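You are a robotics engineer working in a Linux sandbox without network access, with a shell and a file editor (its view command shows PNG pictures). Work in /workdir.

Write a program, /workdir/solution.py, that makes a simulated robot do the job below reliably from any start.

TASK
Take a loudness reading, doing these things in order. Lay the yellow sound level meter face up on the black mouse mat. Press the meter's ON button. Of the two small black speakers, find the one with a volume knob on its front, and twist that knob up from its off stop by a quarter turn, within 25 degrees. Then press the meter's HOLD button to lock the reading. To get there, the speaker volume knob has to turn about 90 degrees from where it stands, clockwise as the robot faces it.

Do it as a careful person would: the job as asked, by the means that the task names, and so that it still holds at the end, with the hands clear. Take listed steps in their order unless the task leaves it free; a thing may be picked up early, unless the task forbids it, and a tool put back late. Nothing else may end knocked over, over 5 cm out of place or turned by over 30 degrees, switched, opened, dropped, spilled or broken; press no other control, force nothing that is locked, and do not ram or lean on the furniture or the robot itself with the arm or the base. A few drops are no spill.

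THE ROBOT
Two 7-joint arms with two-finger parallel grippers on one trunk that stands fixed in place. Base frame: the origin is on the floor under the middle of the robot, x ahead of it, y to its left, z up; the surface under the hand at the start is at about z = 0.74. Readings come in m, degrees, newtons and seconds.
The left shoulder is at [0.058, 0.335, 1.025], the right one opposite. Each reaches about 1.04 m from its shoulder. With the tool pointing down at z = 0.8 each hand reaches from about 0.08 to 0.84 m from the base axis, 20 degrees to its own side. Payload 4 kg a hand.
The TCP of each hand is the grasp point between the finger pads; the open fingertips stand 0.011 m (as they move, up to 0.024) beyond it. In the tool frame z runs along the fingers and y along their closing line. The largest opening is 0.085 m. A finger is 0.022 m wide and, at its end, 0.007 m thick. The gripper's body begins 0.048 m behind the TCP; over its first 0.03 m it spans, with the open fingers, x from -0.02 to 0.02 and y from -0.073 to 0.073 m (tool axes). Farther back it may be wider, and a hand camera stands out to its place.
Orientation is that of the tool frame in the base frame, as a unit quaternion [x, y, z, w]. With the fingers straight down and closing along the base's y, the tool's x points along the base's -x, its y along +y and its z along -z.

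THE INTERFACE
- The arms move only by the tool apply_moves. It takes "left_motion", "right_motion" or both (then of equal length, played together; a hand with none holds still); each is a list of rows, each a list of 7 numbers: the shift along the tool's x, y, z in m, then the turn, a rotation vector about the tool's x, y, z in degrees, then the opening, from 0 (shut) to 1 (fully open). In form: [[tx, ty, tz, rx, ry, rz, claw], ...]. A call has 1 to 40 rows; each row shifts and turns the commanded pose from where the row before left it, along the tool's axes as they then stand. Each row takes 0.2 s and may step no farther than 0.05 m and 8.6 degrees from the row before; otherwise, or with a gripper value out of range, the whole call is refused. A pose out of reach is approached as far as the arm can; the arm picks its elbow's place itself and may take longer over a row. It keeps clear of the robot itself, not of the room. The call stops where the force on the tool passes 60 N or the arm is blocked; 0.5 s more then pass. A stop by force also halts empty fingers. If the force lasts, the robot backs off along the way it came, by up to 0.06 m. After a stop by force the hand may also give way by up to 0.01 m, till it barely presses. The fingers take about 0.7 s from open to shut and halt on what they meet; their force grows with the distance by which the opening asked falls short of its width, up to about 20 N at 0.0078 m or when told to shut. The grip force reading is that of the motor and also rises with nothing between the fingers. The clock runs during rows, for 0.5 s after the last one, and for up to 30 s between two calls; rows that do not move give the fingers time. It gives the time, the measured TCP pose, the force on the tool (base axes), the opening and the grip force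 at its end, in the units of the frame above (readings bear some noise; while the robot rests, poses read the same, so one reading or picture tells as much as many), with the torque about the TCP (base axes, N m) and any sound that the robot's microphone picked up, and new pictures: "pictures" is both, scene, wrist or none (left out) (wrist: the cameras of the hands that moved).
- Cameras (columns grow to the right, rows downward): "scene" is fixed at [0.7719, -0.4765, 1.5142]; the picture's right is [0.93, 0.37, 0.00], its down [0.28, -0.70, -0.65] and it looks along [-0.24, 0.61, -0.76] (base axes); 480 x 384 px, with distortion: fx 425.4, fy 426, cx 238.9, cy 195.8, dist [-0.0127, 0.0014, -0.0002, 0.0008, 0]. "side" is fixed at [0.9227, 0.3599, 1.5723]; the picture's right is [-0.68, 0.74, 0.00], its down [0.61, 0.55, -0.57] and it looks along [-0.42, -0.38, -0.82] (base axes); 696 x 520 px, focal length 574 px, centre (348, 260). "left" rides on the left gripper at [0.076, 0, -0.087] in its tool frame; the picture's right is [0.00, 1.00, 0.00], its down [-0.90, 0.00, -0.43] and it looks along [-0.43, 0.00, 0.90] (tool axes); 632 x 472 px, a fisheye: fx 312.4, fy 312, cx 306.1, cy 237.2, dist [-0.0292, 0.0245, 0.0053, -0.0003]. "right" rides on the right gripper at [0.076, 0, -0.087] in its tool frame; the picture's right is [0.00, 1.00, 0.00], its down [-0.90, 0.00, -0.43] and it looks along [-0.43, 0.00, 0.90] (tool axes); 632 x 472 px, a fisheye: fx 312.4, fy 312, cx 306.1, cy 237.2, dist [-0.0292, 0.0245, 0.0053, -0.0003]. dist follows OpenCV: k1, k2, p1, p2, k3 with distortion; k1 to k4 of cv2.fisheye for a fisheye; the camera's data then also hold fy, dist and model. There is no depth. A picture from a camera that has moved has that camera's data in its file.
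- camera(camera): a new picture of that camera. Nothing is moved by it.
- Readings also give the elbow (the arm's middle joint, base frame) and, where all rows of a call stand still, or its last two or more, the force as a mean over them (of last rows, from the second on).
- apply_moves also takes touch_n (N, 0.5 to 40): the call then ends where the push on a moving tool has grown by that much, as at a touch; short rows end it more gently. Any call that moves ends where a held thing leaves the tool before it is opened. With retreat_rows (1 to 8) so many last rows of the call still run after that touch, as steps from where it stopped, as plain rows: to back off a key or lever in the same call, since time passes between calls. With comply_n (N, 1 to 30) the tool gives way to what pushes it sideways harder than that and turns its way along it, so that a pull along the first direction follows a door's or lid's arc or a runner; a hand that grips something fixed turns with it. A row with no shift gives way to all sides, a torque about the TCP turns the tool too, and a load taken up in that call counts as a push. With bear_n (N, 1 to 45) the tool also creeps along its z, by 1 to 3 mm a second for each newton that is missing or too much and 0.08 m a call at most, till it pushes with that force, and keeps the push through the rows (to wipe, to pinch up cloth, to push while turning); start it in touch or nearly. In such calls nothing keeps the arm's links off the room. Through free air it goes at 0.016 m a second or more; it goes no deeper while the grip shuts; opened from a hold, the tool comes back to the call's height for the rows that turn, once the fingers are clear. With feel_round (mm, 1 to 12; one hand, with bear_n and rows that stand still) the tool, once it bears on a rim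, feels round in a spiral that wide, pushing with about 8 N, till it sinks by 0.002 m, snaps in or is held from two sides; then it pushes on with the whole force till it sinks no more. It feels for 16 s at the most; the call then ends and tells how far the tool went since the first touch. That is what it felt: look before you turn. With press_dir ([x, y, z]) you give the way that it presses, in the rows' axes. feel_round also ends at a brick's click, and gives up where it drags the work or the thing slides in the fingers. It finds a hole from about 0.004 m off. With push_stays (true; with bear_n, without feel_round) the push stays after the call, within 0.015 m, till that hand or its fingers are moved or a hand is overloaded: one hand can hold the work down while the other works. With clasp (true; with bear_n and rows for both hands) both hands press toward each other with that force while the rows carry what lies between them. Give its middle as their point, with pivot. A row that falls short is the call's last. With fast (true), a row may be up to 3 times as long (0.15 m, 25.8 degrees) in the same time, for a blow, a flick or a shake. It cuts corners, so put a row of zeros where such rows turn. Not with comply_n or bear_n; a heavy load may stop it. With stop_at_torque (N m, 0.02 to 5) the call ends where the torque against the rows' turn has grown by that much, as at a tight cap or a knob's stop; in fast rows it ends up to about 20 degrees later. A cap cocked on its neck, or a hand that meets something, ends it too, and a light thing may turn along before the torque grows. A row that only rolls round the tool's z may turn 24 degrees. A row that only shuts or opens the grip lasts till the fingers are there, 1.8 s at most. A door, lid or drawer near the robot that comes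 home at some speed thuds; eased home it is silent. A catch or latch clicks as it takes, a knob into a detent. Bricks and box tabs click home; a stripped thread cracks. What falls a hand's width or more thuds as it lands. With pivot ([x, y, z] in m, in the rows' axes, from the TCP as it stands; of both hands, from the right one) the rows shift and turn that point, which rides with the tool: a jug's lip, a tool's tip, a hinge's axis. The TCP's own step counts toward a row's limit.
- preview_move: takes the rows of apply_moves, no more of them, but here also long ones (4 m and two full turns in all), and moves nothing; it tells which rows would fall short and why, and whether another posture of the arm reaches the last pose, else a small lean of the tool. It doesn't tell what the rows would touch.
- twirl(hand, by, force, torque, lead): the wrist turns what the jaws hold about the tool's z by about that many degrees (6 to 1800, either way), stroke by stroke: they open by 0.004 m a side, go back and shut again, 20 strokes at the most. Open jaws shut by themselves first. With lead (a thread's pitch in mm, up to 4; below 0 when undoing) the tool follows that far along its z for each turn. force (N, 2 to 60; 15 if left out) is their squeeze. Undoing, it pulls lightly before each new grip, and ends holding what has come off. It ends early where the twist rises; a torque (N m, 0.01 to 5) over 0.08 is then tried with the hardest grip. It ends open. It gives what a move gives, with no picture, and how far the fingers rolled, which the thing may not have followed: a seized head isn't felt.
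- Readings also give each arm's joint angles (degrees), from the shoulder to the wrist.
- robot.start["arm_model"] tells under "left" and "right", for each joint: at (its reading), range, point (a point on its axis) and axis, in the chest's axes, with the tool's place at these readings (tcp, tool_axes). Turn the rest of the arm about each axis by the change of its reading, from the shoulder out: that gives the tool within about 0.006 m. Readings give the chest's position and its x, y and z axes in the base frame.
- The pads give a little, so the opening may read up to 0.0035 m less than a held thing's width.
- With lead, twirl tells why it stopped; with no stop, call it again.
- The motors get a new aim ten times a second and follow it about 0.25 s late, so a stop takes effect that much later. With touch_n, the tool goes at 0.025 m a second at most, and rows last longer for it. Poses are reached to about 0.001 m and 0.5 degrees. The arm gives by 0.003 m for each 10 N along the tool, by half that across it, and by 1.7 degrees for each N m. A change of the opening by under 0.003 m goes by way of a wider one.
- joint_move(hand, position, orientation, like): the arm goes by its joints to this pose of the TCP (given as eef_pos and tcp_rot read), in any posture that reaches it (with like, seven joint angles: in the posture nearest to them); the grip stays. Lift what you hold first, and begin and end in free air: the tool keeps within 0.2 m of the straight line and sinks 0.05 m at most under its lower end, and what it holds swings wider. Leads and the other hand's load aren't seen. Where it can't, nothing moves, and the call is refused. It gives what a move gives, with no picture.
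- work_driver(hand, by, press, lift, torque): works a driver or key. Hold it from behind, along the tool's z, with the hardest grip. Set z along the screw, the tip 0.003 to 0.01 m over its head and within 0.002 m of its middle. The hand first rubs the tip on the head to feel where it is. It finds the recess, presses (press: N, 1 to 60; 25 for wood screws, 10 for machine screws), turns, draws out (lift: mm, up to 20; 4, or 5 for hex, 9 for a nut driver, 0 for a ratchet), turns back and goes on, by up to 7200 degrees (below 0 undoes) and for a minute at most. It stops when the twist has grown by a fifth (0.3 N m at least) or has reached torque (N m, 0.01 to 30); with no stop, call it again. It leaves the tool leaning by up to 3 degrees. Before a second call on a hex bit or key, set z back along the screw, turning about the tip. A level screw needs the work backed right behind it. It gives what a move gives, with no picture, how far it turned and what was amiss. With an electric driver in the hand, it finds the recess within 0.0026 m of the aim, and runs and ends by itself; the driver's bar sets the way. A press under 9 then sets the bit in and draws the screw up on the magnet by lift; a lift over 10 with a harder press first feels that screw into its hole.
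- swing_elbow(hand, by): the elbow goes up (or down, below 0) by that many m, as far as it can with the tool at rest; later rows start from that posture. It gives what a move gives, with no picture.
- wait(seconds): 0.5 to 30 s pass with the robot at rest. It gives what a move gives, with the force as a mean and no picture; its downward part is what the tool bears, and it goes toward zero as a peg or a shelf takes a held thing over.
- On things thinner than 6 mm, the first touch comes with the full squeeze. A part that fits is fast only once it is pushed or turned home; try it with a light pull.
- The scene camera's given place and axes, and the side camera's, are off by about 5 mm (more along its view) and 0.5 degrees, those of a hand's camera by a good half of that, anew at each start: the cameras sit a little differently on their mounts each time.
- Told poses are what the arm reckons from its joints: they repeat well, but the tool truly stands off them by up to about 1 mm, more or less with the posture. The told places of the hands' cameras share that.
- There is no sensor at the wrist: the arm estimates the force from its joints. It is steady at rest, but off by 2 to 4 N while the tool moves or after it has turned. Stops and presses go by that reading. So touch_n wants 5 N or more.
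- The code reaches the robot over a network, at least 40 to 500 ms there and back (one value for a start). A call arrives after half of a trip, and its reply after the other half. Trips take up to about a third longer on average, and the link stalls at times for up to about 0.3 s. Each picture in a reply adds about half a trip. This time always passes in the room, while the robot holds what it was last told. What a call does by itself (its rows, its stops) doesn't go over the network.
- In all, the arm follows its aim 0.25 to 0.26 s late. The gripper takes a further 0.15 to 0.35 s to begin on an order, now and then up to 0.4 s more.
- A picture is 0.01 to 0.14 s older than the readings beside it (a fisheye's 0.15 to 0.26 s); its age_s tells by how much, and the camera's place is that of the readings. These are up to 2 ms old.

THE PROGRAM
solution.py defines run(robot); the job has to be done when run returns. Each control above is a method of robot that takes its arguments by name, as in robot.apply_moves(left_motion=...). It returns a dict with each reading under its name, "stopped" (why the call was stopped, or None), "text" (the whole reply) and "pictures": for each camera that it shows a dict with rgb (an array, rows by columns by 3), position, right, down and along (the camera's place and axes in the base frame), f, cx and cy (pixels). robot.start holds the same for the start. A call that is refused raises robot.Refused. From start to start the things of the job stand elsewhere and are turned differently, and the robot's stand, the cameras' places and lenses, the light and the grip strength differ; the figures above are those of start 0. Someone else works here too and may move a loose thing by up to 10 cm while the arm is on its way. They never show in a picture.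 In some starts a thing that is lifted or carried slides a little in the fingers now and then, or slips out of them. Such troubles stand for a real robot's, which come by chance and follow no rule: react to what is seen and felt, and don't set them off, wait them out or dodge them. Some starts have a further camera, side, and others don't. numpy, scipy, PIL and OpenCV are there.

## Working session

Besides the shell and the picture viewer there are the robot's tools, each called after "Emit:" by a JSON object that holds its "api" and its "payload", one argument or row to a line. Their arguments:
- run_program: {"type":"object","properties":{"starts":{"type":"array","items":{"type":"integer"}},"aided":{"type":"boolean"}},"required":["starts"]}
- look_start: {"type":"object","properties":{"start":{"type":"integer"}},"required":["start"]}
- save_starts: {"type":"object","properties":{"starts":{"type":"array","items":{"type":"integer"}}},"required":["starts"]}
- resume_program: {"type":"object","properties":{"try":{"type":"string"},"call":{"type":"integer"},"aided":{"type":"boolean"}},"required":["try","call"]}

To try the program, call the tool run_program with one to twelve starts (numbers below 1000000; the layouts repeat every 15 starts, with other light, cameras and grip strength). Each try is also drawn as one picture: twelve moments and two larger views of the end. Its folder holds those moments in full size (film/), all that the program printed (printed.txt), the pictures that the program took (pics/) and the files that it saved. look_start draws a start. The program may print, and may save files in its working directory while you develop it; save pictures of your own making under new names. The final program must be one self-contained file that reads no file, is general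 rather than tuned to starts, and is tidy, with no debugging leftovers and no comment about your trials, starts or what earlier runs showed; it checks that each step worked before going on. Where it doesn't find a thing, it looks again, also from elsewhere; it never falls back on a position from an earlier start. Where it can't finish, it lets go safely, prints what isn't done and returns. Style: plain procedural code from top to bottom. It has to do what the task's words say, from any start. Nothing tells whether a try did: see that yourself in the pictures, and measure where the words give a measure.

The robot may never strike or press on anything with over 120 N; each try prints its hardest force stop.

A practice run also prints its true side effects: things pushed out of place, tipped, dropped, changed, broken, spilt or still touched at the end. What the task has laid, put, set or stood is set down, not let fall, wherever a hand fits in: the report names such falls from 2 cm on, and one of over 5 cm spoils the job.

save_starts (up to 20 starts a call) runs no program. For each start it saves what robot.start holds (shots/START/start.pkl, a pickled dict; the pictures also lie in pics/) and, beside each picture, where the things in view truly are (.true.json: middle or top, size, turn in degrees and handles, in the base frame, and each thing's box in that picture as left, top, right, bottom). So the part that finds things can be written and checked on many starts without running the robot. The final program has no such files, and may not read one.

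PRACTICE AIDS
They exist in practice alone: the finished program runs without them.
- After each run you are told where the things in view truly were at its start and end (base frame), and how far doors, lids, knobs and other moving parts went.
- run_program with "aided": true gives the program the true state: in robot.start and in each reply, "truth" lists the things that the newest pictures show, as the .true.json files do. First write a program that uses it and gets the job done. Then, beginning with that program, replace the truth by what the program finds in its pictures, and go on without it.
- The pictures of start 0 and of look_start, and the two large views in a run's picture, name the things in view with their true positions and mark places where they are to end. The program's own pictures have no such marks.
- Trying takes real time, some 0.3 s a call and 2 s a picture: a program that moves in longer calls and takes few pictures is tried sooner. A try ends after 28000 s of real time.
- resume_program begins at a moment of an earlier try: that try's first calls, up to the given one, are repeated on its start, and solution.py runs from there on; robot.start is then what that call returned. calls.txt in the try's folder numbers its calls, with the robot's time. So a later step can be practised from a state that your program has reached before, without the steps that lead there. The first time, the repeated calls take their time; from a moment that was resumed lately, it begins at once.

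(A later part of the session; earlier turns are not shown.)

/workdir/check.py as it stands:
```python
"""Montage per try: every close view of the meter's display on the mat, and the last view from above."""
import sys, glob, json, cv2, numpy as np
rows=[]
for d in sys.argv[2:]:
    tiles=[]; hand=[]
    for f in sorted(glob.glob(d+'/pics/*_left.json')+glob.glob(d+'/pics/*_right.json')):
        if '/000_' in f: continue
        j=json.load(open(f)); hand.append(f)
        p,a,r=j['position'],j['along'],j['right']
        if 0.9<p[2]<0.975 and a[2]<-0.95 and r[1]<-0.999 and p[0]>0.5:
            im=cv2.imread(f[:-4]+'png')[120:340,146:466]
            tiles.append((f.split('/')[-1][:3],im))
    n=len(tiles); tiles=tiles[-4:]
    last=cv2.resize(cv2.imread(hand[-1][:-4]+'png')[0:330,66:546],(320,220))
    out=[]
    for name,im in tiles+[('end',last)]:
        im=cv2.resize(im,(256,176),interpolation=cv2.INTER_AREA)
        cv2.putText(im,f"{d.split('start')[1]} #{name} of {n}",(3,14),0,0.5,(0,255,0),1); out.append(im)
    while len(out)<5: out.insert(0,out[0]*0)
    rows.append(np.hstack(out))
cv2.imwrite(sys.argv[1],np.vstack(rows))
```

Emit:
{"api": "run_program", "payload": {
  "starts": [5000,5001,5002,5003,5004,5005,5006,5007]
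}}

```text
start 5000: the program ran to its end; ended at 152 s after 82 calls; force stops 0; side effects: none; picture: runs/029_start5000/film.png
truly, at the start (base frame, m): sound level meter middle [0.467, -0.061, 0.754], turned 108.0 degrees; mouse mat middle [0.711, -0.044, 0.741], turned -90.0 degrees; meter power button middle [0.509, -0.047, 0.769], slid to -0.0 (shut 0.0, open 0.001); speaker volume knob middle [0.973, 0.002, 0.782], turned to 0.0 degrees (shut 0.0, open 270.0); meter hold button middle [0.482, -0.056, 0.769], slid to -0.0 (shut 0.0, open 0.001); blue usb stick middle [0.565, -0.225, 0.744], turned 10.0 degrees; computer mouse middle [0.4, -0.4, 0.759], turned -90.0 degrees; play button middle [0.684, -0.278, 0.755], slid to -0.0 (shut 0.0, open 0.001); player volume knob middle [0.68, -0.306, 0.759], turned to 200.0 degrees (shut 0.0, open 270.0); keyboard middle [0.615, 0.4, 0.753], turned -88.0 degrees; earbud cord middle [0.79, 0.154, 0.743]; music player middle [0.71, -0.29, 0.747], turned -90.0 degrees; right earbud middle [0.805, 0.105, 0.752], turned -90.0 degrees; player lead mini plug middle [0.764, -0.274, 0.747], turned -90.0 degrees; left earbud middle [0.852, 0.203, 0.753], turned -90.0 degrees; earbud cord middle [0.849, 0.153, 0.744]
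truly, at the end (base frame, m): sound level meter middle [0.694, -0.05, 0.757], turned 0.0 degrees; mouse mat middle [0.711, -0.044, 0.741], turned -90.0 degrees; meter power button middle [0.694, -0.095, 0.772], slid to -0.0 (shut 0.0, open 0.001); speaker volume knob middle [0.972, 0.001, 0.782], turned to 91.9 degrees (shut 0.0, open 270.0); meter hold button middle [0.694, -0.067, 0.772], slid to -0.0 (shut 0.0, open 0.001); computer mouse middle [0.4, -0.4, 0.759], turned -90.0 degrees; blue usb stick middle [0.565, -0.225, 0.744], turned 10.0 degrees; play button middle [0.684, -0.278, 0.755], slid to -0.0 (shut 0.0, open 0.001); player volume knob middle [0.68, -0.306, 0.759], turned to 200.0 degrees (shut 0.0, open 270.0); music player middle [0.71, -0.29, 0.747], turned -90.0 degrees; right earbud middle [0.805, 0.105, 0.752], turned -90.0 degrees; yellow patch lead middle [0.707, -0.493, 0.743]; player lead mini plug middle [0.764, -0.274, 0.747], turned -90.0 degrees; earbud cord middle [0.79, 0.154, 0.743]; cord clip middle [0.822, 0.154, 0.744], turned -93.0 degrees; player lead middle [0.87, -0.176, 0.742]
truly, parts that move: meter power button slides from 0 (shut) to 1 (open) mm: -0 at the start, -0 to -0 on the way, -0 at the end; speaker volume knob turns from 0 (shut) to 270 (open) degrees: 0 at the start, 0 to 91.9 on the way, 91.9 at the end; meter hold button slides from 0 (shut) to 1 (open) mm: -0 at the start, -0 to -0 on the way, -0 at the end; play button slides from 0 (shut) to 1 (open) mm: -0 at the start, -0 to -0 on the way, -0 at the end; player volume knob turns from 0 (shut) to 270 (open) degrees: 200 at the start, 200 to 200 on the way, 200 at the end; earbud power button slides from 0 (shut) to 1 (open) mm: -0 at the start, -0 to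 -0 on the way, -0 at the end; lamp arm turns from 0 (shut) to 70 (open) degrees: 0 at the start, 0 to 0 on the way, 0 at the end; fourth mixer level knob turns from 0 (shut) to 270 (open) degrees: 145 at the start, 145 to 145 on the way, 145 at the end
Done: lay the meter on the mat.
Done: press ON.
Done: turn the speaker's knob up.
Done: press HOLD.

start 5001: the program ran to its end; ended at 198 s after 97 calls; force stops 0; side effects: none; picture: runs/029_start5001/film.png
truly, at the start (base frame, m): sound level meter middle [0.301, 0.136, 0.754], turned 51.0 degrees; mouse mat middle [0.661, 0.006, 0.741], turned -90.0 degrees; meter power button middle [0.335, 0.108, 0.769], slid to -0.0 (shut 0.0, open 0.001); speaker volume knob middle [0.923, 0.052, 0.782], turned to 0.0 degrees (shut 0.0, open 270.0); meter hold button middle [0.313, 0.126, 0.769], slid to -0.0 (shut 0.0, open 0.001); blue usb stick middle [0.515, -0.175, 0.744], turned 10.0 degrees; play button middle [0.634, -0.228, 0.755], slid to -0.0 (shut 0.0, open 0.001); player volume knob middle [0.63, -0.256, 0.759], turned to 200.0 degrees (shut 0.0, open 270.0); music player middle [0.66, -0.24, 0.747], turned -90.0 degrees; player lead mini plug middle [0.714, -0.224, 0.747], turned -90.0 degrees; keyboard middle [0.565, 0.45, 0.753], turned -88.0 degrees; earbud cord middle [0.74, 0.204, 0.743]; computer mouse middle [0.35, -0.35, 0.759], turned -90.0 degrees; charging plug middle [0.751, -0.275, 0.743], turned 95.0 degrees; right earbud middle [0.755, 0.154, 0.752], turned -90.0 degrees; player lead middle [0.82, -0.126, 0.742]
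truly, at the end (base frame, m): sound level meter middle [0.649, 0.005, 0.757], turned 0.0 degrees; mouse mat middle [0.661, 0.006, 0.741], turned -90.0 degrees; meter power button middle [0.649, -0.04, 0.772], slid to -0.0 (shut 0.0, open 0.001); speaker volume knob middle [0.922, 0.055, 0.782], turned to 89.7 degrees (shut 0.0, open 270.0); meter hold button middle [0.649, -0.012, 0.772], slid to -0.0 (shut 0.0, open 0.001); keyboard middle [0.565, 0.45, 0.753], turned -88.0 degrees; blue usb stick middle [0.515, -0.175, 0.744], turned 10.0 degrees; play button middle [0.634, -0.228, 0.755], slid to -0.0 (shut 0.0, open 0.001); player volume knob middle [0.63, -0.256, 0.759], turned to 200.0 degrees (shut 0.0, open 270.0); music player middle [0.66, -0.24, 0.747], turned -90.0 degrees; right earbud middle [0.755, 0.154, 0.752], turned -90.0 degrees; player lead mini plug middle [0.714, -0.224, 0.747], turned -90.0 degrees; earbud cord middle [0.74, 0.204, 0.743]; cord clip middle [0.773, 0.204, 0.744], turned -93.0 degrees; player lead middle [0.82, -0.126, 0.742]; sponge middle [0.688, 0.69, 0.756]
truly, parts that move: meter power button slides from 0 (shut) to 1 (open) mm: -0 at the start, -0 to -0 on the way, -0 at the end; speaker volume knob turns from 0 (shut) to 270 (open) degrees: 0 at the start, 0 to 89.8 on the way, 89.7 at the end; meter hold button slides from 0 (shut) to 1 (open) mm: -0 at the start, -0 to -0 on the way, -0 at the end; play button slides from 0 (shut) to 1 (open) mm: -0 at the start, -0 to -0 on the way, -0 at the end; player volume knob turns from 0 (shut) to 270 (open) degrees: 200 at the start, 200 to 200 on the way, 200 at the end; earbud power button slides from 0 (shut) to 1 (open) mm: -0 at the start, -0 to -0 on the way, -0 at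 the end; lamp button slides from 0 (shut) to 1 (open) mm: -0 at the start, -0 to -0 on the way, -0 at the end; lamp arm turns from 0 (shut) to 70 (open) degrees: 0 at the start, 0 to 0 on the way, 0 at the end
Done: lay the meter on the mat.
Done: press ON.
Done: turn the speaker's knob up.
Done: press HOLD.

start 5002: the program ran to its end; ended at 187 s after 98 calls; force stops 0; side effects: none; picture: runs/029_start5002/film.png
truly, at the start (base frame, m): sound level meter middle [0.376, -0.119, 0.754], turned 72.0 degrees; mouse mat middle [0.738, -0.018, 0.743], turned -1.0 degrees; meter power button middle [0.418, -0.133, 0.769], slid to -0.0 (shut 0.0, open 0.001); speaker volume knob middle [0.973, 0.052, 0.782], turned to 0.0 degrees (shut 0.0, open 270.0); meter hold button middle [0.391, -0.124, 0.769], slid to -0.0 (shut 0.0, open 0.001); blue usb stick middle [0.565, -0.175, 0.744], turned 10.0 degrees; computer mouse middle [0.4, -0.35, 0.759], turned -90.0 degrees; player volume knob middle [0.68, -0.256, 0.759], turned to 200.0 degrees (shut 0.0, open 270.0); play button middle [0.684, -0.228, 0.755], slid to -0.0 (shut 0.0, open 0.001); music player middle [0.71, -0.24, 0.747], turned -90.0 degrees; earbud cord middle [0.79, 0.204, 0.743]; keyboard middle [0.615, 0.45, 0.753], turned -88.0 degrees; player lead mini plug middle [0.764, -0.224, 0.747], turned -90.0 degrees; right earbud middle [0.805, 0.155, 0.752], turned -90.0 degrees; yellow patch lead middle [0.707, -0.443, 0.743]; charging plug middle [0.801, -0.274, 0.743], turned 95.0 degrees
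truly, at the end (base frame, m): sound level meter middle [0.711, -0.018, 0.757], turned 0.0 degrees; mouse mat middle [0.738, -0.018, 0.741], turned -1.0 degrees; meter power button middle [0.711, -0.062, 0.772], slid to -0.0 (shut 0.0, open 0.001); speaker volume knob middle [0.972, 0.053, 0.782], turned to 92.5 degrees (shut 0.0, open 270.0); meter hold button middle [0.711, -0.034, 0.772], slid to -0.0 (shut 0.0, open 0.001); computer mouse middle [0.4, -0.35, 0.759], turned -90.0 degrees; blue usb stick middle [0.565, -0.175, 0.744], turned 10.0 degrees; play button middle [0.684, -0.228, 0.755], slid to -0.0 (shut 0.0, open 0.001); player volume knob middle [0.68, -0.256, 0.759], turned to 200.0 degrees (shut 0.0, open 270.0); music player middle [0.71, -0.24, 0.747], turned -90.0 degrees; right earbud middle [0.805, 0.155, 0.752], turned -90.0 degrees; player lead mini plug middle [0.764, -0.224, 0.747], turned -90.0 degrees; earbud cord middle [0.79, 0.204, 0.743]; yellow patch lead middle [0.707, -0.443, 0.743]; player lead middle [0.871, -0.126, 0.742]; cord clip middle [0.822, 0.204, 0.744], turned -93.0 degrees
truly, parts that move: meter power button slides from 0 (shut) to 1 (open) mm: -0 at the start, -0 to -0 on the way, -0 at the end; speaker volume knob turns from 0 (shut) to 270 (open) degrees: 0 at the start, 0 to 92.6 on the way, 92.5 at the end; meter hold button slides from 0 (shut) to 1 (open) mm: -0 at the start, -0 to -0 on the way, -0 at the end; player volume knob turns from 0 (shut) to 270 (open) degrees: 200 at the start, 200 to 200 on the way, 200 at the end; play button slides from 0 (shut) to 1 (open) mm: -0 at the start, -0 to -0 on the way, -0 at the end; lamp button slides from 0 (shut) to 1 (open) mm: -0 at the start, -0 to -0 on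 the way, -0 at the end; lamp arm turns from 0 (shut) to 70 (open) degrees: 0 at the start, 0 to 0 on the way, 0 at the end; monitor power button slides from 0 (shut) to 1 (open) mm: -0 at the start, -0 to -0 on the way, -0 at the end
Done: lay the meter on the mat.
Done: press ON.
Done: turn the speaker's knob up.
Done: press HOLD.

start 5003: the program ran to its end; ended at 183 s after 85 calls; force stops 0; side effects: none; picture: runs/029_start5003/film.png
truly, at the start (base frame, m): sound level meter middle [0.424, -0.126, 0.754], turned -79.0 degrees; mouse mat middle [0.733, 0.03, 0.741], turned -95.0 degrees; meter power button middle [0.38, -0.134, 0.769], slid to -0.0 (shut 0.0, open 0.001); speaker volume knob middle [0.973, 0.102, 0.782], turned to 0.0 degrees (shut 0.0, open 270.0); meter hold button middle [0.408, -0.129, 0.769], slid to -0.0 (shut 0.0, open 0.001); player volume knob middle [0.68, -0.206, 0.759], turned to 200.0 degrees (shut 0.0, open 270.0); computer mouse middle [0.4, -0.3, 0.759], turned -90.0 degrees; blue usb stick middle [0.565, -0.125, 0.744], turned 10.0 degrees; play button middle [0.684, -0.178, 0.755], slid to -0.0 (shut 0.0, open 0.001); music player middle [0.71, -0.19, 0.747], turned -90.0 degrees; yellow patch lead middle [0.707, -0.393, 0.743]; player lead mini plug middle [0.764, -0.174, 0.747], turned -90.0 degrees; charging plug middle [0.801, -0.224, 0.743], turned 95.0 degrees; left plug of the yellow patch lead middle [0.822, -0.363, 0.745], turned -78.0 degrees; right plug of the yellow patch lead middle [0.797, -0.422, 0.745], turned -100.0 degrees; green patch lead middle [0.723, -0.525, 0.743]
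truly, at the end (base frame, m): sound level meter middle [0.717, 0.03, 0.757], turned 173.0 degrees; mouse mat middle [0.733, 0.03, 0.741], turned -95.0 degrees; meter power button middle [0.722, 0.074, 0.772], slid to -0.0 (shut 0.0, open 0.001); speaker volume knob middle [0.974, 0.103, 0.782], turned to 91.5 degrees (shut 0.0, open 270.0); meter hold button middle [0.719, 0.046, 0.772], slid to -0.0 (shut 0.0, open 0.001); blue usb stick middle [0.565, -0.125, 0.744], turned 10.0 degrees; computer mouse middle [0.4, -0.3, 0.759], turned -90.0 degrees; play button middle [0.684, -0.178, 0.755], slid to -0.0 (shut 0.0, open 0.001); player volume knob middle [0.68, -0.206, 0.759], turned to 200.0 degrees (shut 0.0, open 270.0); music player middle [0.71, -0.19, 0.747], turned -90.0 degrees; player lead mini plug middle [0.764, -0.174, 0.747], turned -90.0 degrees; right earbud middle [0.805, 0.205, 0.752], turned -90.0 degrees; earbud cord middle [0.79, 0.254, 0.743]; player lead middle [0.87, -0.076, 0.742]; yellow patch lead middle [0.707, -0.393, 0.743]; green patch lead middle [0.723, -0.525, 0.743]
truly, parts that move: meter power button slides from 0 (shut) to 1 (open) mm: -0 at the start, -0 to -0 on the way, -0 at the end; speaker volume knob turns from 0 (shut) to 270 (open) degrees: 0 at the start, 0 to 91.5 on the way, 91.5 at the end; meter hold button slides from 0 (shut) to 1 (open) mm: -0 at the start, -0 to -0 on the way, -0 at the end; player volume knob turns from 0 (shut) to 270 (open) degrees: 200 at the start, 200 to 200 on the way, 200 at the end; play button slides from 0 (shut) to 1 (open) mm: -0 at the start, -0 to -0 on the way, -0 at the end; fourth mixer level knob turns from 0 (shut) to 270 (open) degrees: 145 at the start, 145 to 145 on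 the way, 145 at the end; lamp arm turns from 0 (shut) to 70 (open) degrees: 0 at the start, 0 to 0 on the way, 0 at the end; third mixer level knob turns from 0 (shut) to 270 (open) degrees: 268 at the start, 268 to 268 on the way, 268 at the end
Done: lay the meter on the mat.
Done: press ON.
Done: turn the speaker's knob up.
Done: press HOLD.

start 5004: the program ran to its end; ended at 164 s after 82 calls; force stops 0; side effects: none; picture: runs/029_start5004/film.png
truly, at the start (base frame, m): sound level meter middle [0.506, 0.002, 0.754], turned 6.0 degrees; mouse mat middle [0.661, -0.044, 0.741], turned -90.0 degrees; meter power button middle [0.51, -0.042, 0.769], slid to -0.0 (shut 0.0, open 0.001); speaker volume knob middle [0.923, 0.002, 0.782], turned to 0.0 degrees (shut 0.0, open 270.0); meter hold button middle [0.507, -0.014, 0.769], slid to -0.0 (shut 0.0, open 0.001); blue usb stick middle [0.515, -0.225, 0.744], turned 10.0 degrees; play button middle [0.634, -0.278, 0.755], slid to -0.0 (shut 0.0, open 0.001); player volume knob middle [0.63, -0.306, 0.759], turned to 200.0 degrees (shut 0.0, open 270.0); music player middle [0.66, -0.29, 0.747], turned -90.0 degrees; player lead mini plug middle [0.714, -0.274, 0.747], turned -90.0 degrees; charging plug middle [0.751, -0.325, 0.743], turned 95.0 degrees; computer mouse middle [0.35, -0.4, 0.759], turned -90.0 degrees; player lead middle [0.82, -0.176, 0.742]; yellow patch lead middle [0.657, -0.493, 0.743]; charging lead middle [0.833, -0.354, 0.743]; left plug of the yellow patch lead middle [0.772, -0.463, 0.745], turned -78.0 degrees
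truly, at the end (base frame, m): sound level meter middle [0.645, -0.051, 0.757], turned 0.0 degrees; mouse mat middle [0.661, -0.044, 0.741], turned -90.0 degrees; meter power button middle [0.645, -0.095, 0.772], slid to -0.0 (shut 0.0, open 0.001); speaker volume knob middle [0.923, 0.002, 0.782], turned to 91.7 degrees (shut 0.0, open 270.0); meter hold button middle [0.645, -0.067, 0.772], slid to -0.0 (shut 0.0, open 0.001); computer mouse middle [0.35, -0.4, 0.759], turned -90.0 degrees; blue usb stick middle [0.515, -0.225, 0.744], turned 10.0 degrees; yellow patch lead middle [0.657, -0.493, 0.743]; play button middle [0.634, -0.278, 0.755], slid to -0.0 (shut 0.0, open 0.001); player volume knob middle [0.63, -0.306, 0.759], turned to 200.0 degrees (shut 0.0, open 270.0); music player middle [0.66, -0.29, 0.747], turned -90.0 degrees; right earbud middle [0.755, 0.104, 0.752], turned -90.0 degrees; green patch lead middle [0.673, -0.625, 0.743]; player lead mini plug middle [0.714, -0.274, 0.747], turned -90.0 degrees; earbud cord middle [0.74, 0.154, 0.743]; cord clip middle [0.773, 0.154, 0.744], turned -93.0 degrees
truly, parts that move: meter power button slides from 0 (shut) to 1 (open) mm: -0 at the start, -0 to -0 on the way, -0 at the end; speaker volume knob turns from 0 (shut) to 270 (open) degrees: 0 at the start, 0 to 91.7 on the way, 91.7 at the end; meter hold button slides from 0 (shut) to 1 (open) mm: -0 at the start, -0 to -0 on the way, -0 at the end; play button slides from 0 (shut) to 1 (open) mm: -0 at the start, -0 to -0 on the way, -0 at the end; player volume knob turns from 0 (shut) to 270 (open) degrees: 200 at the start, 200 to 200 on the way, 200 at the end; earbud power button slides from 0 (shut) to 1 (open) mm: -0 at the start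, -0 to -0 on the way, -0 at the end; lamp arm turns from 0 (shut) to 70 (open) degrees: 0 at the start, 0 to 0 on the way, 0 at the end; lamp button slides from 0 (shut) to 1 (open) mm: -0 at the start, -0 to -0 on the way, -0 at the end
Done: lay the meter on the mat.
Done: press ON.
Done: turn the speaker's knob up.
Done: press HOLD.

start 5005: the program ran to its end; ended at 174 s after 91 calls; force stops 0; side effects: none; picture: runs/029_start5005/film.png
truly, at the start (base frame, m): sound level meter middle [0.363, -0.067, 0.754], turned -171.0 degrees; mouse mat middle [0.661, 0.006, 0.741], turned -90.0 degrees; meter power button middle [0.357, -0.023, 0.769], slid to -0.0 (shut 0.0, open 0.001); speaker volume knob middle [0.923, 0.052, 0.782], turned to 0.0 degrees (shut 0.0, open 270.0); meter hold button middle [0.361, -0.051, 0.769], slid to -0.0 (shut 0.0, open 0.001); player volume knob middle [0.63, -0.256, 0.759], turned to 200.0 degrees (shut 0.0, open 270.0); blue usb stick middle [0.515, -0.175, 0.744], turned 10.0 degrees; play button middle [0.634, -0.228, 0.755], slid to -0.0 (shut 0.0, open 0.001); music player middle [0.66, -0.24, 0.747], turned -90.0 degrees; computer mouse middle [0.35, -0.35, 0.759], turned -90.0 degrees; player lead mini plug middle [0.714, -0.224, 0.747], turned -90.0 degrees; yellow patch lead middle [0.657, -0.443, 0.743]; charging plug middle [0.751, -0.274, 0.743], turned 95.0 degrees; earbud cord middle [0.74, 0.204, 0.743]; left plug of the yellow patch lead middle [0.772, -0.413, 0.745], turned -78.0 degrees; right earbud middle [0.755, 0.155, 0.752], turned -90.0 degrees
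truly, at the end (base frame, m): sound level meter middle [0.645, 0.011, 0.757], turned 180.0 degrees; mouse mat middle [0.661, 0.006, 0.741], turned -90.0 degrees; meter power button middle [0.645, 0.056, 0.772], slid to -0.0 (shut 0.0, open 0.001); speaker volume knob middle [0.923, 0.053, 0.782], turned to 91.1 degrees (shut 0.0, open 270.0); meter hold button middle [0.645, 0.028, 0.772], slid to -0.0 (shut 0.0, open 0.001); computer mouse middle [0.35, -0.35, 0.759], turned -90.0 degrees; blue usb stick middle [0.515, -0.175, 0.744], turned 10.0 degrees; yellow patch lead middle [0.657, -0.443, 0.743]; play button middle [0.634, -0.228, 0.755], slid to -0.0 (shut 0.0, open 0.001); player volume knob middle [0.63, -0.256, 0.759], turned to 200.0 degrees (shut 0.0, open 270.0); right earbud middle [0.755, 0.155, 0.752], turned -90.0 degrees; green patch lead middle [0.673, -0.575, 0.743]; music player middle [0.66, -0.24, 0.747], turned -90.0 degrees; earbud cord middle [0.74, 0.204, 0.743]; player lead mini plug middle [0.714, -0.224, 0.747], turned -90.0 degrees; cord clip middle [0.772, 0.204, 0.744], turned -93.0 degrees
truly, parts that move: meter power button slides from 0 (shut) to 1 (open) mm: -0 at the start, -0 to -0 on the way, -0 at the end; speaker volume knob turns from 0 (shut) to 270 (open) degrees: 0 at the start, 0 to 91.1 on the way, 91.1 at the end; meter hold button slides from 0 (shut) to 1 (open) mm: -0 at the start, -0 to -0 on the way, -0 at the end; player volume knob turns from 0 (shut) to 270 (open) degrees: 200 at the start, 200 to 200 on the way, 200 at the end; play button slides from 0 (shut) to 1 (open) mm: -0 at the start, -0 to -0 on the way, -0 at the end; earbud power button slides from 0 (shut) to 1 (open) mm: -0 at the start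, -0 to -0 on the way, -0 at the end; monitor power button slides from 0 (shut) to 1 (open) mm: -0 at the start, -0 to -0 on the way, -0 at the end; fourth mixer level knob turns from 0 (shut) to 270 (open) degrees: 145 at the start, 145 to 145 on the way, 145 at the end
Done: lay the meter on the mat.
Done: press ON.
Done: turn the speaker's knob up.
Done: press HOLD.

start 5006: the program ran to its end; ended at 166 s after 85 calls; force stops 0; side effects: none; picture: runs/029_start5006/film.png
truly, at the start (base frame, m): sound level meter middle [0.361, -0.039, 0.754], turned 127.0 degrees; mouse mat middle [0.661, 0.056, 0.741], turned -90.0 degrees; meter power button middle [0.397, -0.013, 0.769], slid to -0.0 (shut 0.0, open 0.001); speaker volume knob middle [0.923, 0.102, 0.782], turned to 0.0 degrees (shut 0.0, open 270.0); meter hold button middle [0.374, -0.03, 0.769], slid to -0.0 (shut 0.0, open 0.001); blue usb stick middle [0.515, -0.125, 0.744], turned 10.0 degrees; player volume knob middle [0.63, -0.206, 0.759], turned to 200.0 degrees (shut 0.0, open 270.0); play button middle [0.634, -0.178, 0.755], slid to -0.0 (shut 0.0, open 0.001); music player middle [0.66, -0.19, 0.747], turned -90.0 degrees; earbud cord middle [0.74, 0.254, 0.743]; computer mouse middle [0.35, -0.3, 0.759], turned -90.0 degrees; right earbud middle [0.755, 0.205, 0.752], turned -90.0 degrees; player lead mini plug middle [0.714, -0.174, 0.747], turned -90.0 degrees; cord clip middle [0.772, 0.254, 0.744], turned -93.0 degrees; keyboard middle [0.565, 0.5, 0.753], turned -88.0 degrees; left earbud middle [0.802, 0.303, 0.753], turned -90.0 degrees
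truly, at the end (base frame, m): sound level meter middle [0.645, 0.06, 0.757], turned -180.0 degrees; mouse mat middle [0.661, 0.056, 0.741], turned -90.0 degrees; meter power button middle [0.644, 0.104, 0.772], slid to -0.0 (shut 0.0, open 0.001); speaker volume knob middle [0.924, 0.103, 0.782], turned to 91.8 degrees (shut 0.0, open 270.0); meter hold button middle [0.645, 0.076, 0.772], slid to -0.0 (shut 0.0, open 0.001); computer mouse middle [0.35, -0.3, 0.759], turned -90.0 degrees; blue usb stick middle [0.515, -0.125, 0.744], turned 10.0 degrees; play button middle [0.634, -0.178, 0.755], slid to -0.0 (shut 0.0, open 0.001); yellow patch lead middle [0.657, -0.393, 0.743]; green patch lead middle [0.673, -0.525, 0.743]; player volume knob middle [0.63, -0.206, 0.759], turned to 200.0 degrees (shut 0.0, open 270.0); right earbud middle [0.755, 0.205, 0.752], turned -90.0 degrees; music player middle [0.66, -0.19, 0.747], turned -90.0 degrees; earbud cord middle [0.74, 0.254, 0.743]; player lead mini plug middle [0.714, -0.174, 0.747], turned -90.0 degrees; left plug of the green patch lead middle [0.737, -0.484, 0.745], turned -108.0 degrees
truly, parts that move: meter power button slides from 0 (shut) to 1 (open) mm: -0 at the start, -0 to -0 on the way, -0 at the end; speaker volume knob turns from 0 (shut) to 270 (open) degrees: 0 at the start, 0 to 91.9 on the way, 91.8 at the end; meter hold button slides from 0 (shut) to 1 (open) mm: -0 at the start, -0 to -0 on the way, -0 at the end; player volume knob turns from 0 (shut) to 270 (open) degrees: 200 at the start, 200 to 200 on the way, 200 at the end; play button slides from 0 (shut) to 1 (open) mm: -0 at the start, -0 to -0 on the way, -0 at the end; earbud power button slides from 0 (shut) to 1 (open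) mm: -0 at the start, -0 to -0 on the way, -0 at the end; monitor power button slides from 0 (shut) to 1 (open) mm: -0 at the start, -0 to -0 on the way, -0 at the end; fourth mixer level knob turns from 0 (shut) to 270 (open) degrees: 145 at the start, 145 to 145 on the way, 145 at the end
Done: lay the meter on the mat.
Done: press ON.
Done: turn the speaker's knob up.
Done: press HOLD.

start 5007: the program ran to its end; ended at 150 s after 82 calls; force stops 0; side effects: none; picture: runs/029_start5007/film.png
truly, at the start (base frame, m): sound level meter middle [0.465, 0.104, 0.754], turned -130.0 degrees; mouse mat middle [0.661, 0.056, 0.741], turned -90.0 degrees; meter power button middle [0.431, 0.132, 0.769], slid to -0.0 (shut 0.0, open 0.001); speaker volume knob middle [0.923, 0.102, 0.782], turned to 0.0 degrees (shut 0.0, open 270.0); meter hold button middle [0.453, 0.114, 0.769], slid to -0.0 (shut 0.0, open 0.001); blue usb stick middle [0.515, -0.125, 0.744], turned 10.0 degrees; keyboard middle [0.565, 0.5, 0.753], turned -88.0 degrees; earbud cord middle [0.74, 0.254, 0.743]; player volume knob middle [0.63, -0.206, 0.759], turned to 200.0 degrees (shut 0.0, open 270.0); play button middle [0.634, -0.178, 0.755], slid to -0.0 (shut 0.0, open 0.001); right earbud middle [0.755, 0.204, 0.752], turned -90.0 degrees; music player middle [0.66, -0.19, 0.747], turned -90.0 degrees; left earbud middle [0.802, 0.302, 0.753], turned -90.0 degrees; earbud cord middle [0.799, 0.252, 0.744]; player lead mini plug middle [0.714, -0.174, 0.747], turned -90.0 degrees; computer mouse middle [0.35, -0.3, 0.759], turned -90.0 degrees
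truly, at the end (base frame, m): sound level meter middle [0.649, 0.057, 0.757], turned -180.0 degrees; mouse mat middle [0.661, 0.056, 0.741], turned -90.0 degrees; meter power button middle [0.649, 0.102, 0.772], slid to -0.0 (shut 0.0, open 0.001); speaker volume knob middle [0.924, 0.102, 0.782], turned to 91.0 degrees (shut 0.0, open 270.0); meter hold button middle [0.649, 0.074, 0.772], slid to -0.0 (shut 0.0, open 0.001); computer mouse middle [0.35, -0.3, 0.759], turned -90.0 degrees; blue usb stick middle [0.515, -0.125, 0.744], turned 10.0 degrees; play button middle [0.634, -0.178, 0.755], slid to -0.0 (shut 0.0, open 0.001); yellow patch lead middle [0.657, -0.393, 0.743]; green patch lead middle [0.673, -0.525, 0.743]; player volume knob middle [0.63, -0.206, 0.759], turned to 200.0 degrees (shut 0.0, open 270.0); right earbud middle [0.755, 0.204, 0.752], turned -90.0 degrees; music player middle [0.66, -0.19, 0.747], turned -90.0 degrees; earbud cord middle [0.74, 0.254, 0.743]; player lead mini plug middle [0.714, -0.174, 0.747], turned -90.0 degrees; left plug of the green patch lead middle [0.737, -0.484, 0.745], turned -108.0 degrees
truly, parts that move: meter power button slides from 0 (shut) to 1 (open) mm: -0 at the start, -0 to -0 on the way, -0 at the end; speaker volume knob turns from 0 (shut) to 270 (open) degrees: 0 at the start, 0 to 91 on the way, 91 at the end; meter hold button slides from 0 (shut) to 1 (open) mm: -0 at the start, -0 to -0 on the way, -0 at the end; player volume knob turns from 0 (shut) to 270 (open) degrees: 200 at the start, 200 to 200 on the way, 200 at the end; play button slides from 0 (shut) to 1 (open) mm: -0 at the start, -0 to -0 on the way, -0 at the end; second amplifier level knob turns from 0 (shut) to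 270 (open) degrees: 50 at the start, 50 to 50 on the way, 50 at the end; earbud power button slides from 0 (shut) to 1 (open) mm: -0 at the start, -0 to -0 on the way, -0 at the end; fourth mixer level knob turns from 0 (shut) to 270 (open) degrees: 145 at the start, 145 to 145 on the way, 145 at the end
Done: lay the meter on the mat.
Done: press ON.
Done: turn the speaker's knob up.
Done: press HOLD.
```

```bash
cd /workdir; python3 check.py v/check.png runs/029_start*; python3 -c "
import cv2; i=cv2.imread('v/check.png'); cv2.imwrite('v/check.png',cv2.resize(i,None,fx=0.85,fy=0.85,interpolation=cv2.INTER_AREA))"; md5sum solution.py
```

```text
c20c8f769c50ae8239c65bf108eb3db7  solution.py
```

View /workdir/v/check.png

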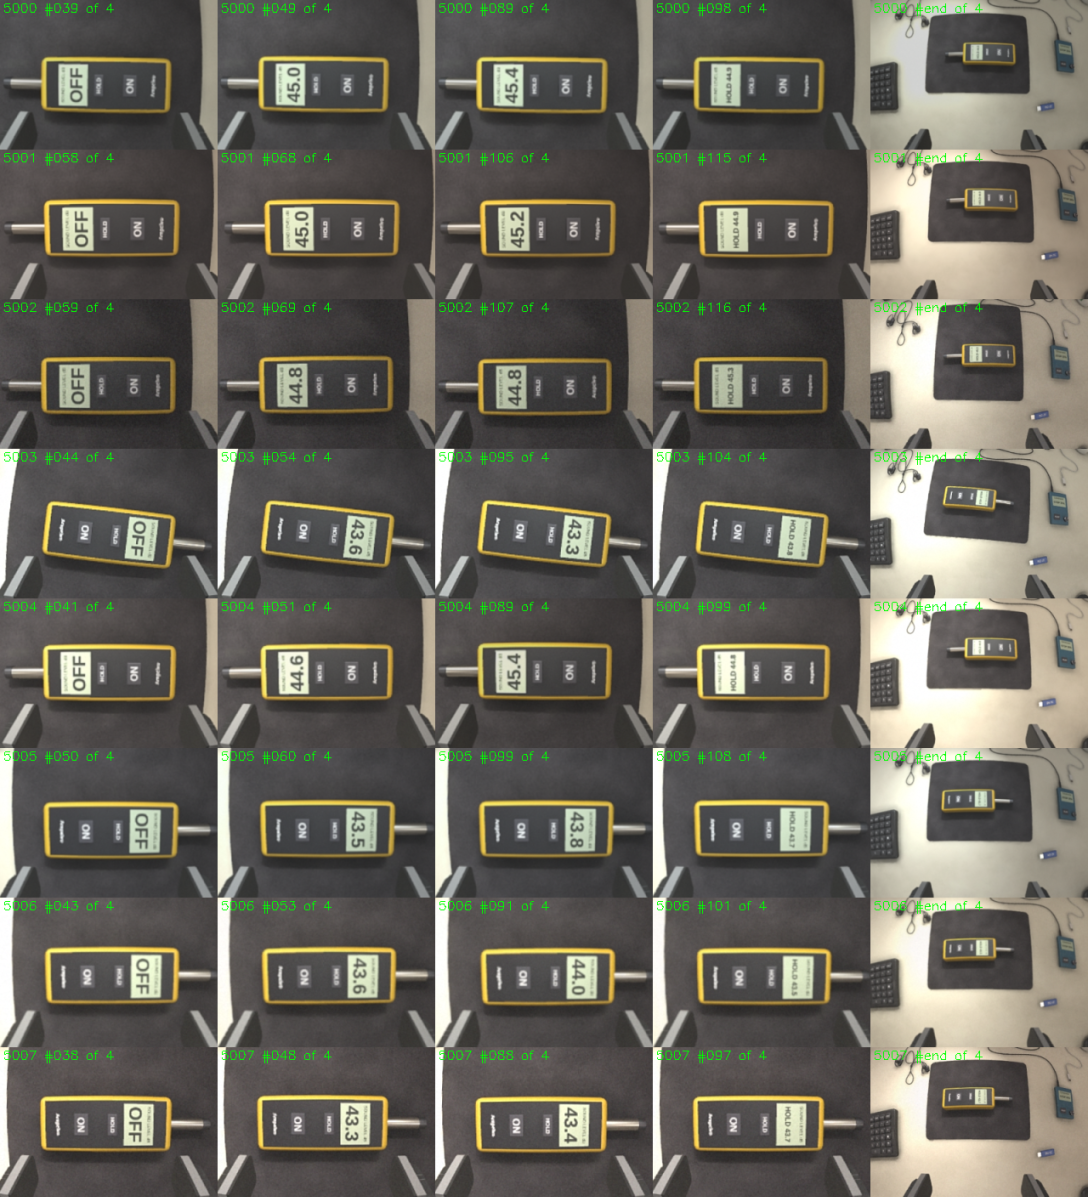

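```bash
cd /workdir && md5sum solution.py final.py && wc -l solution.py && ls runs | tail -12
```

```text
c20c8f769c50ae8239c65bf108eb3db7  solution.py
c20c8f769c50ae8239c65bf108eb3db7  final.py
954 solution.py
025_start100
026_start108
027_start108
028_start107
029_start5000
029_start5001
029_start5002
029_start5003
029_start5004
029_start5005
029_start5006
029_start5007
```

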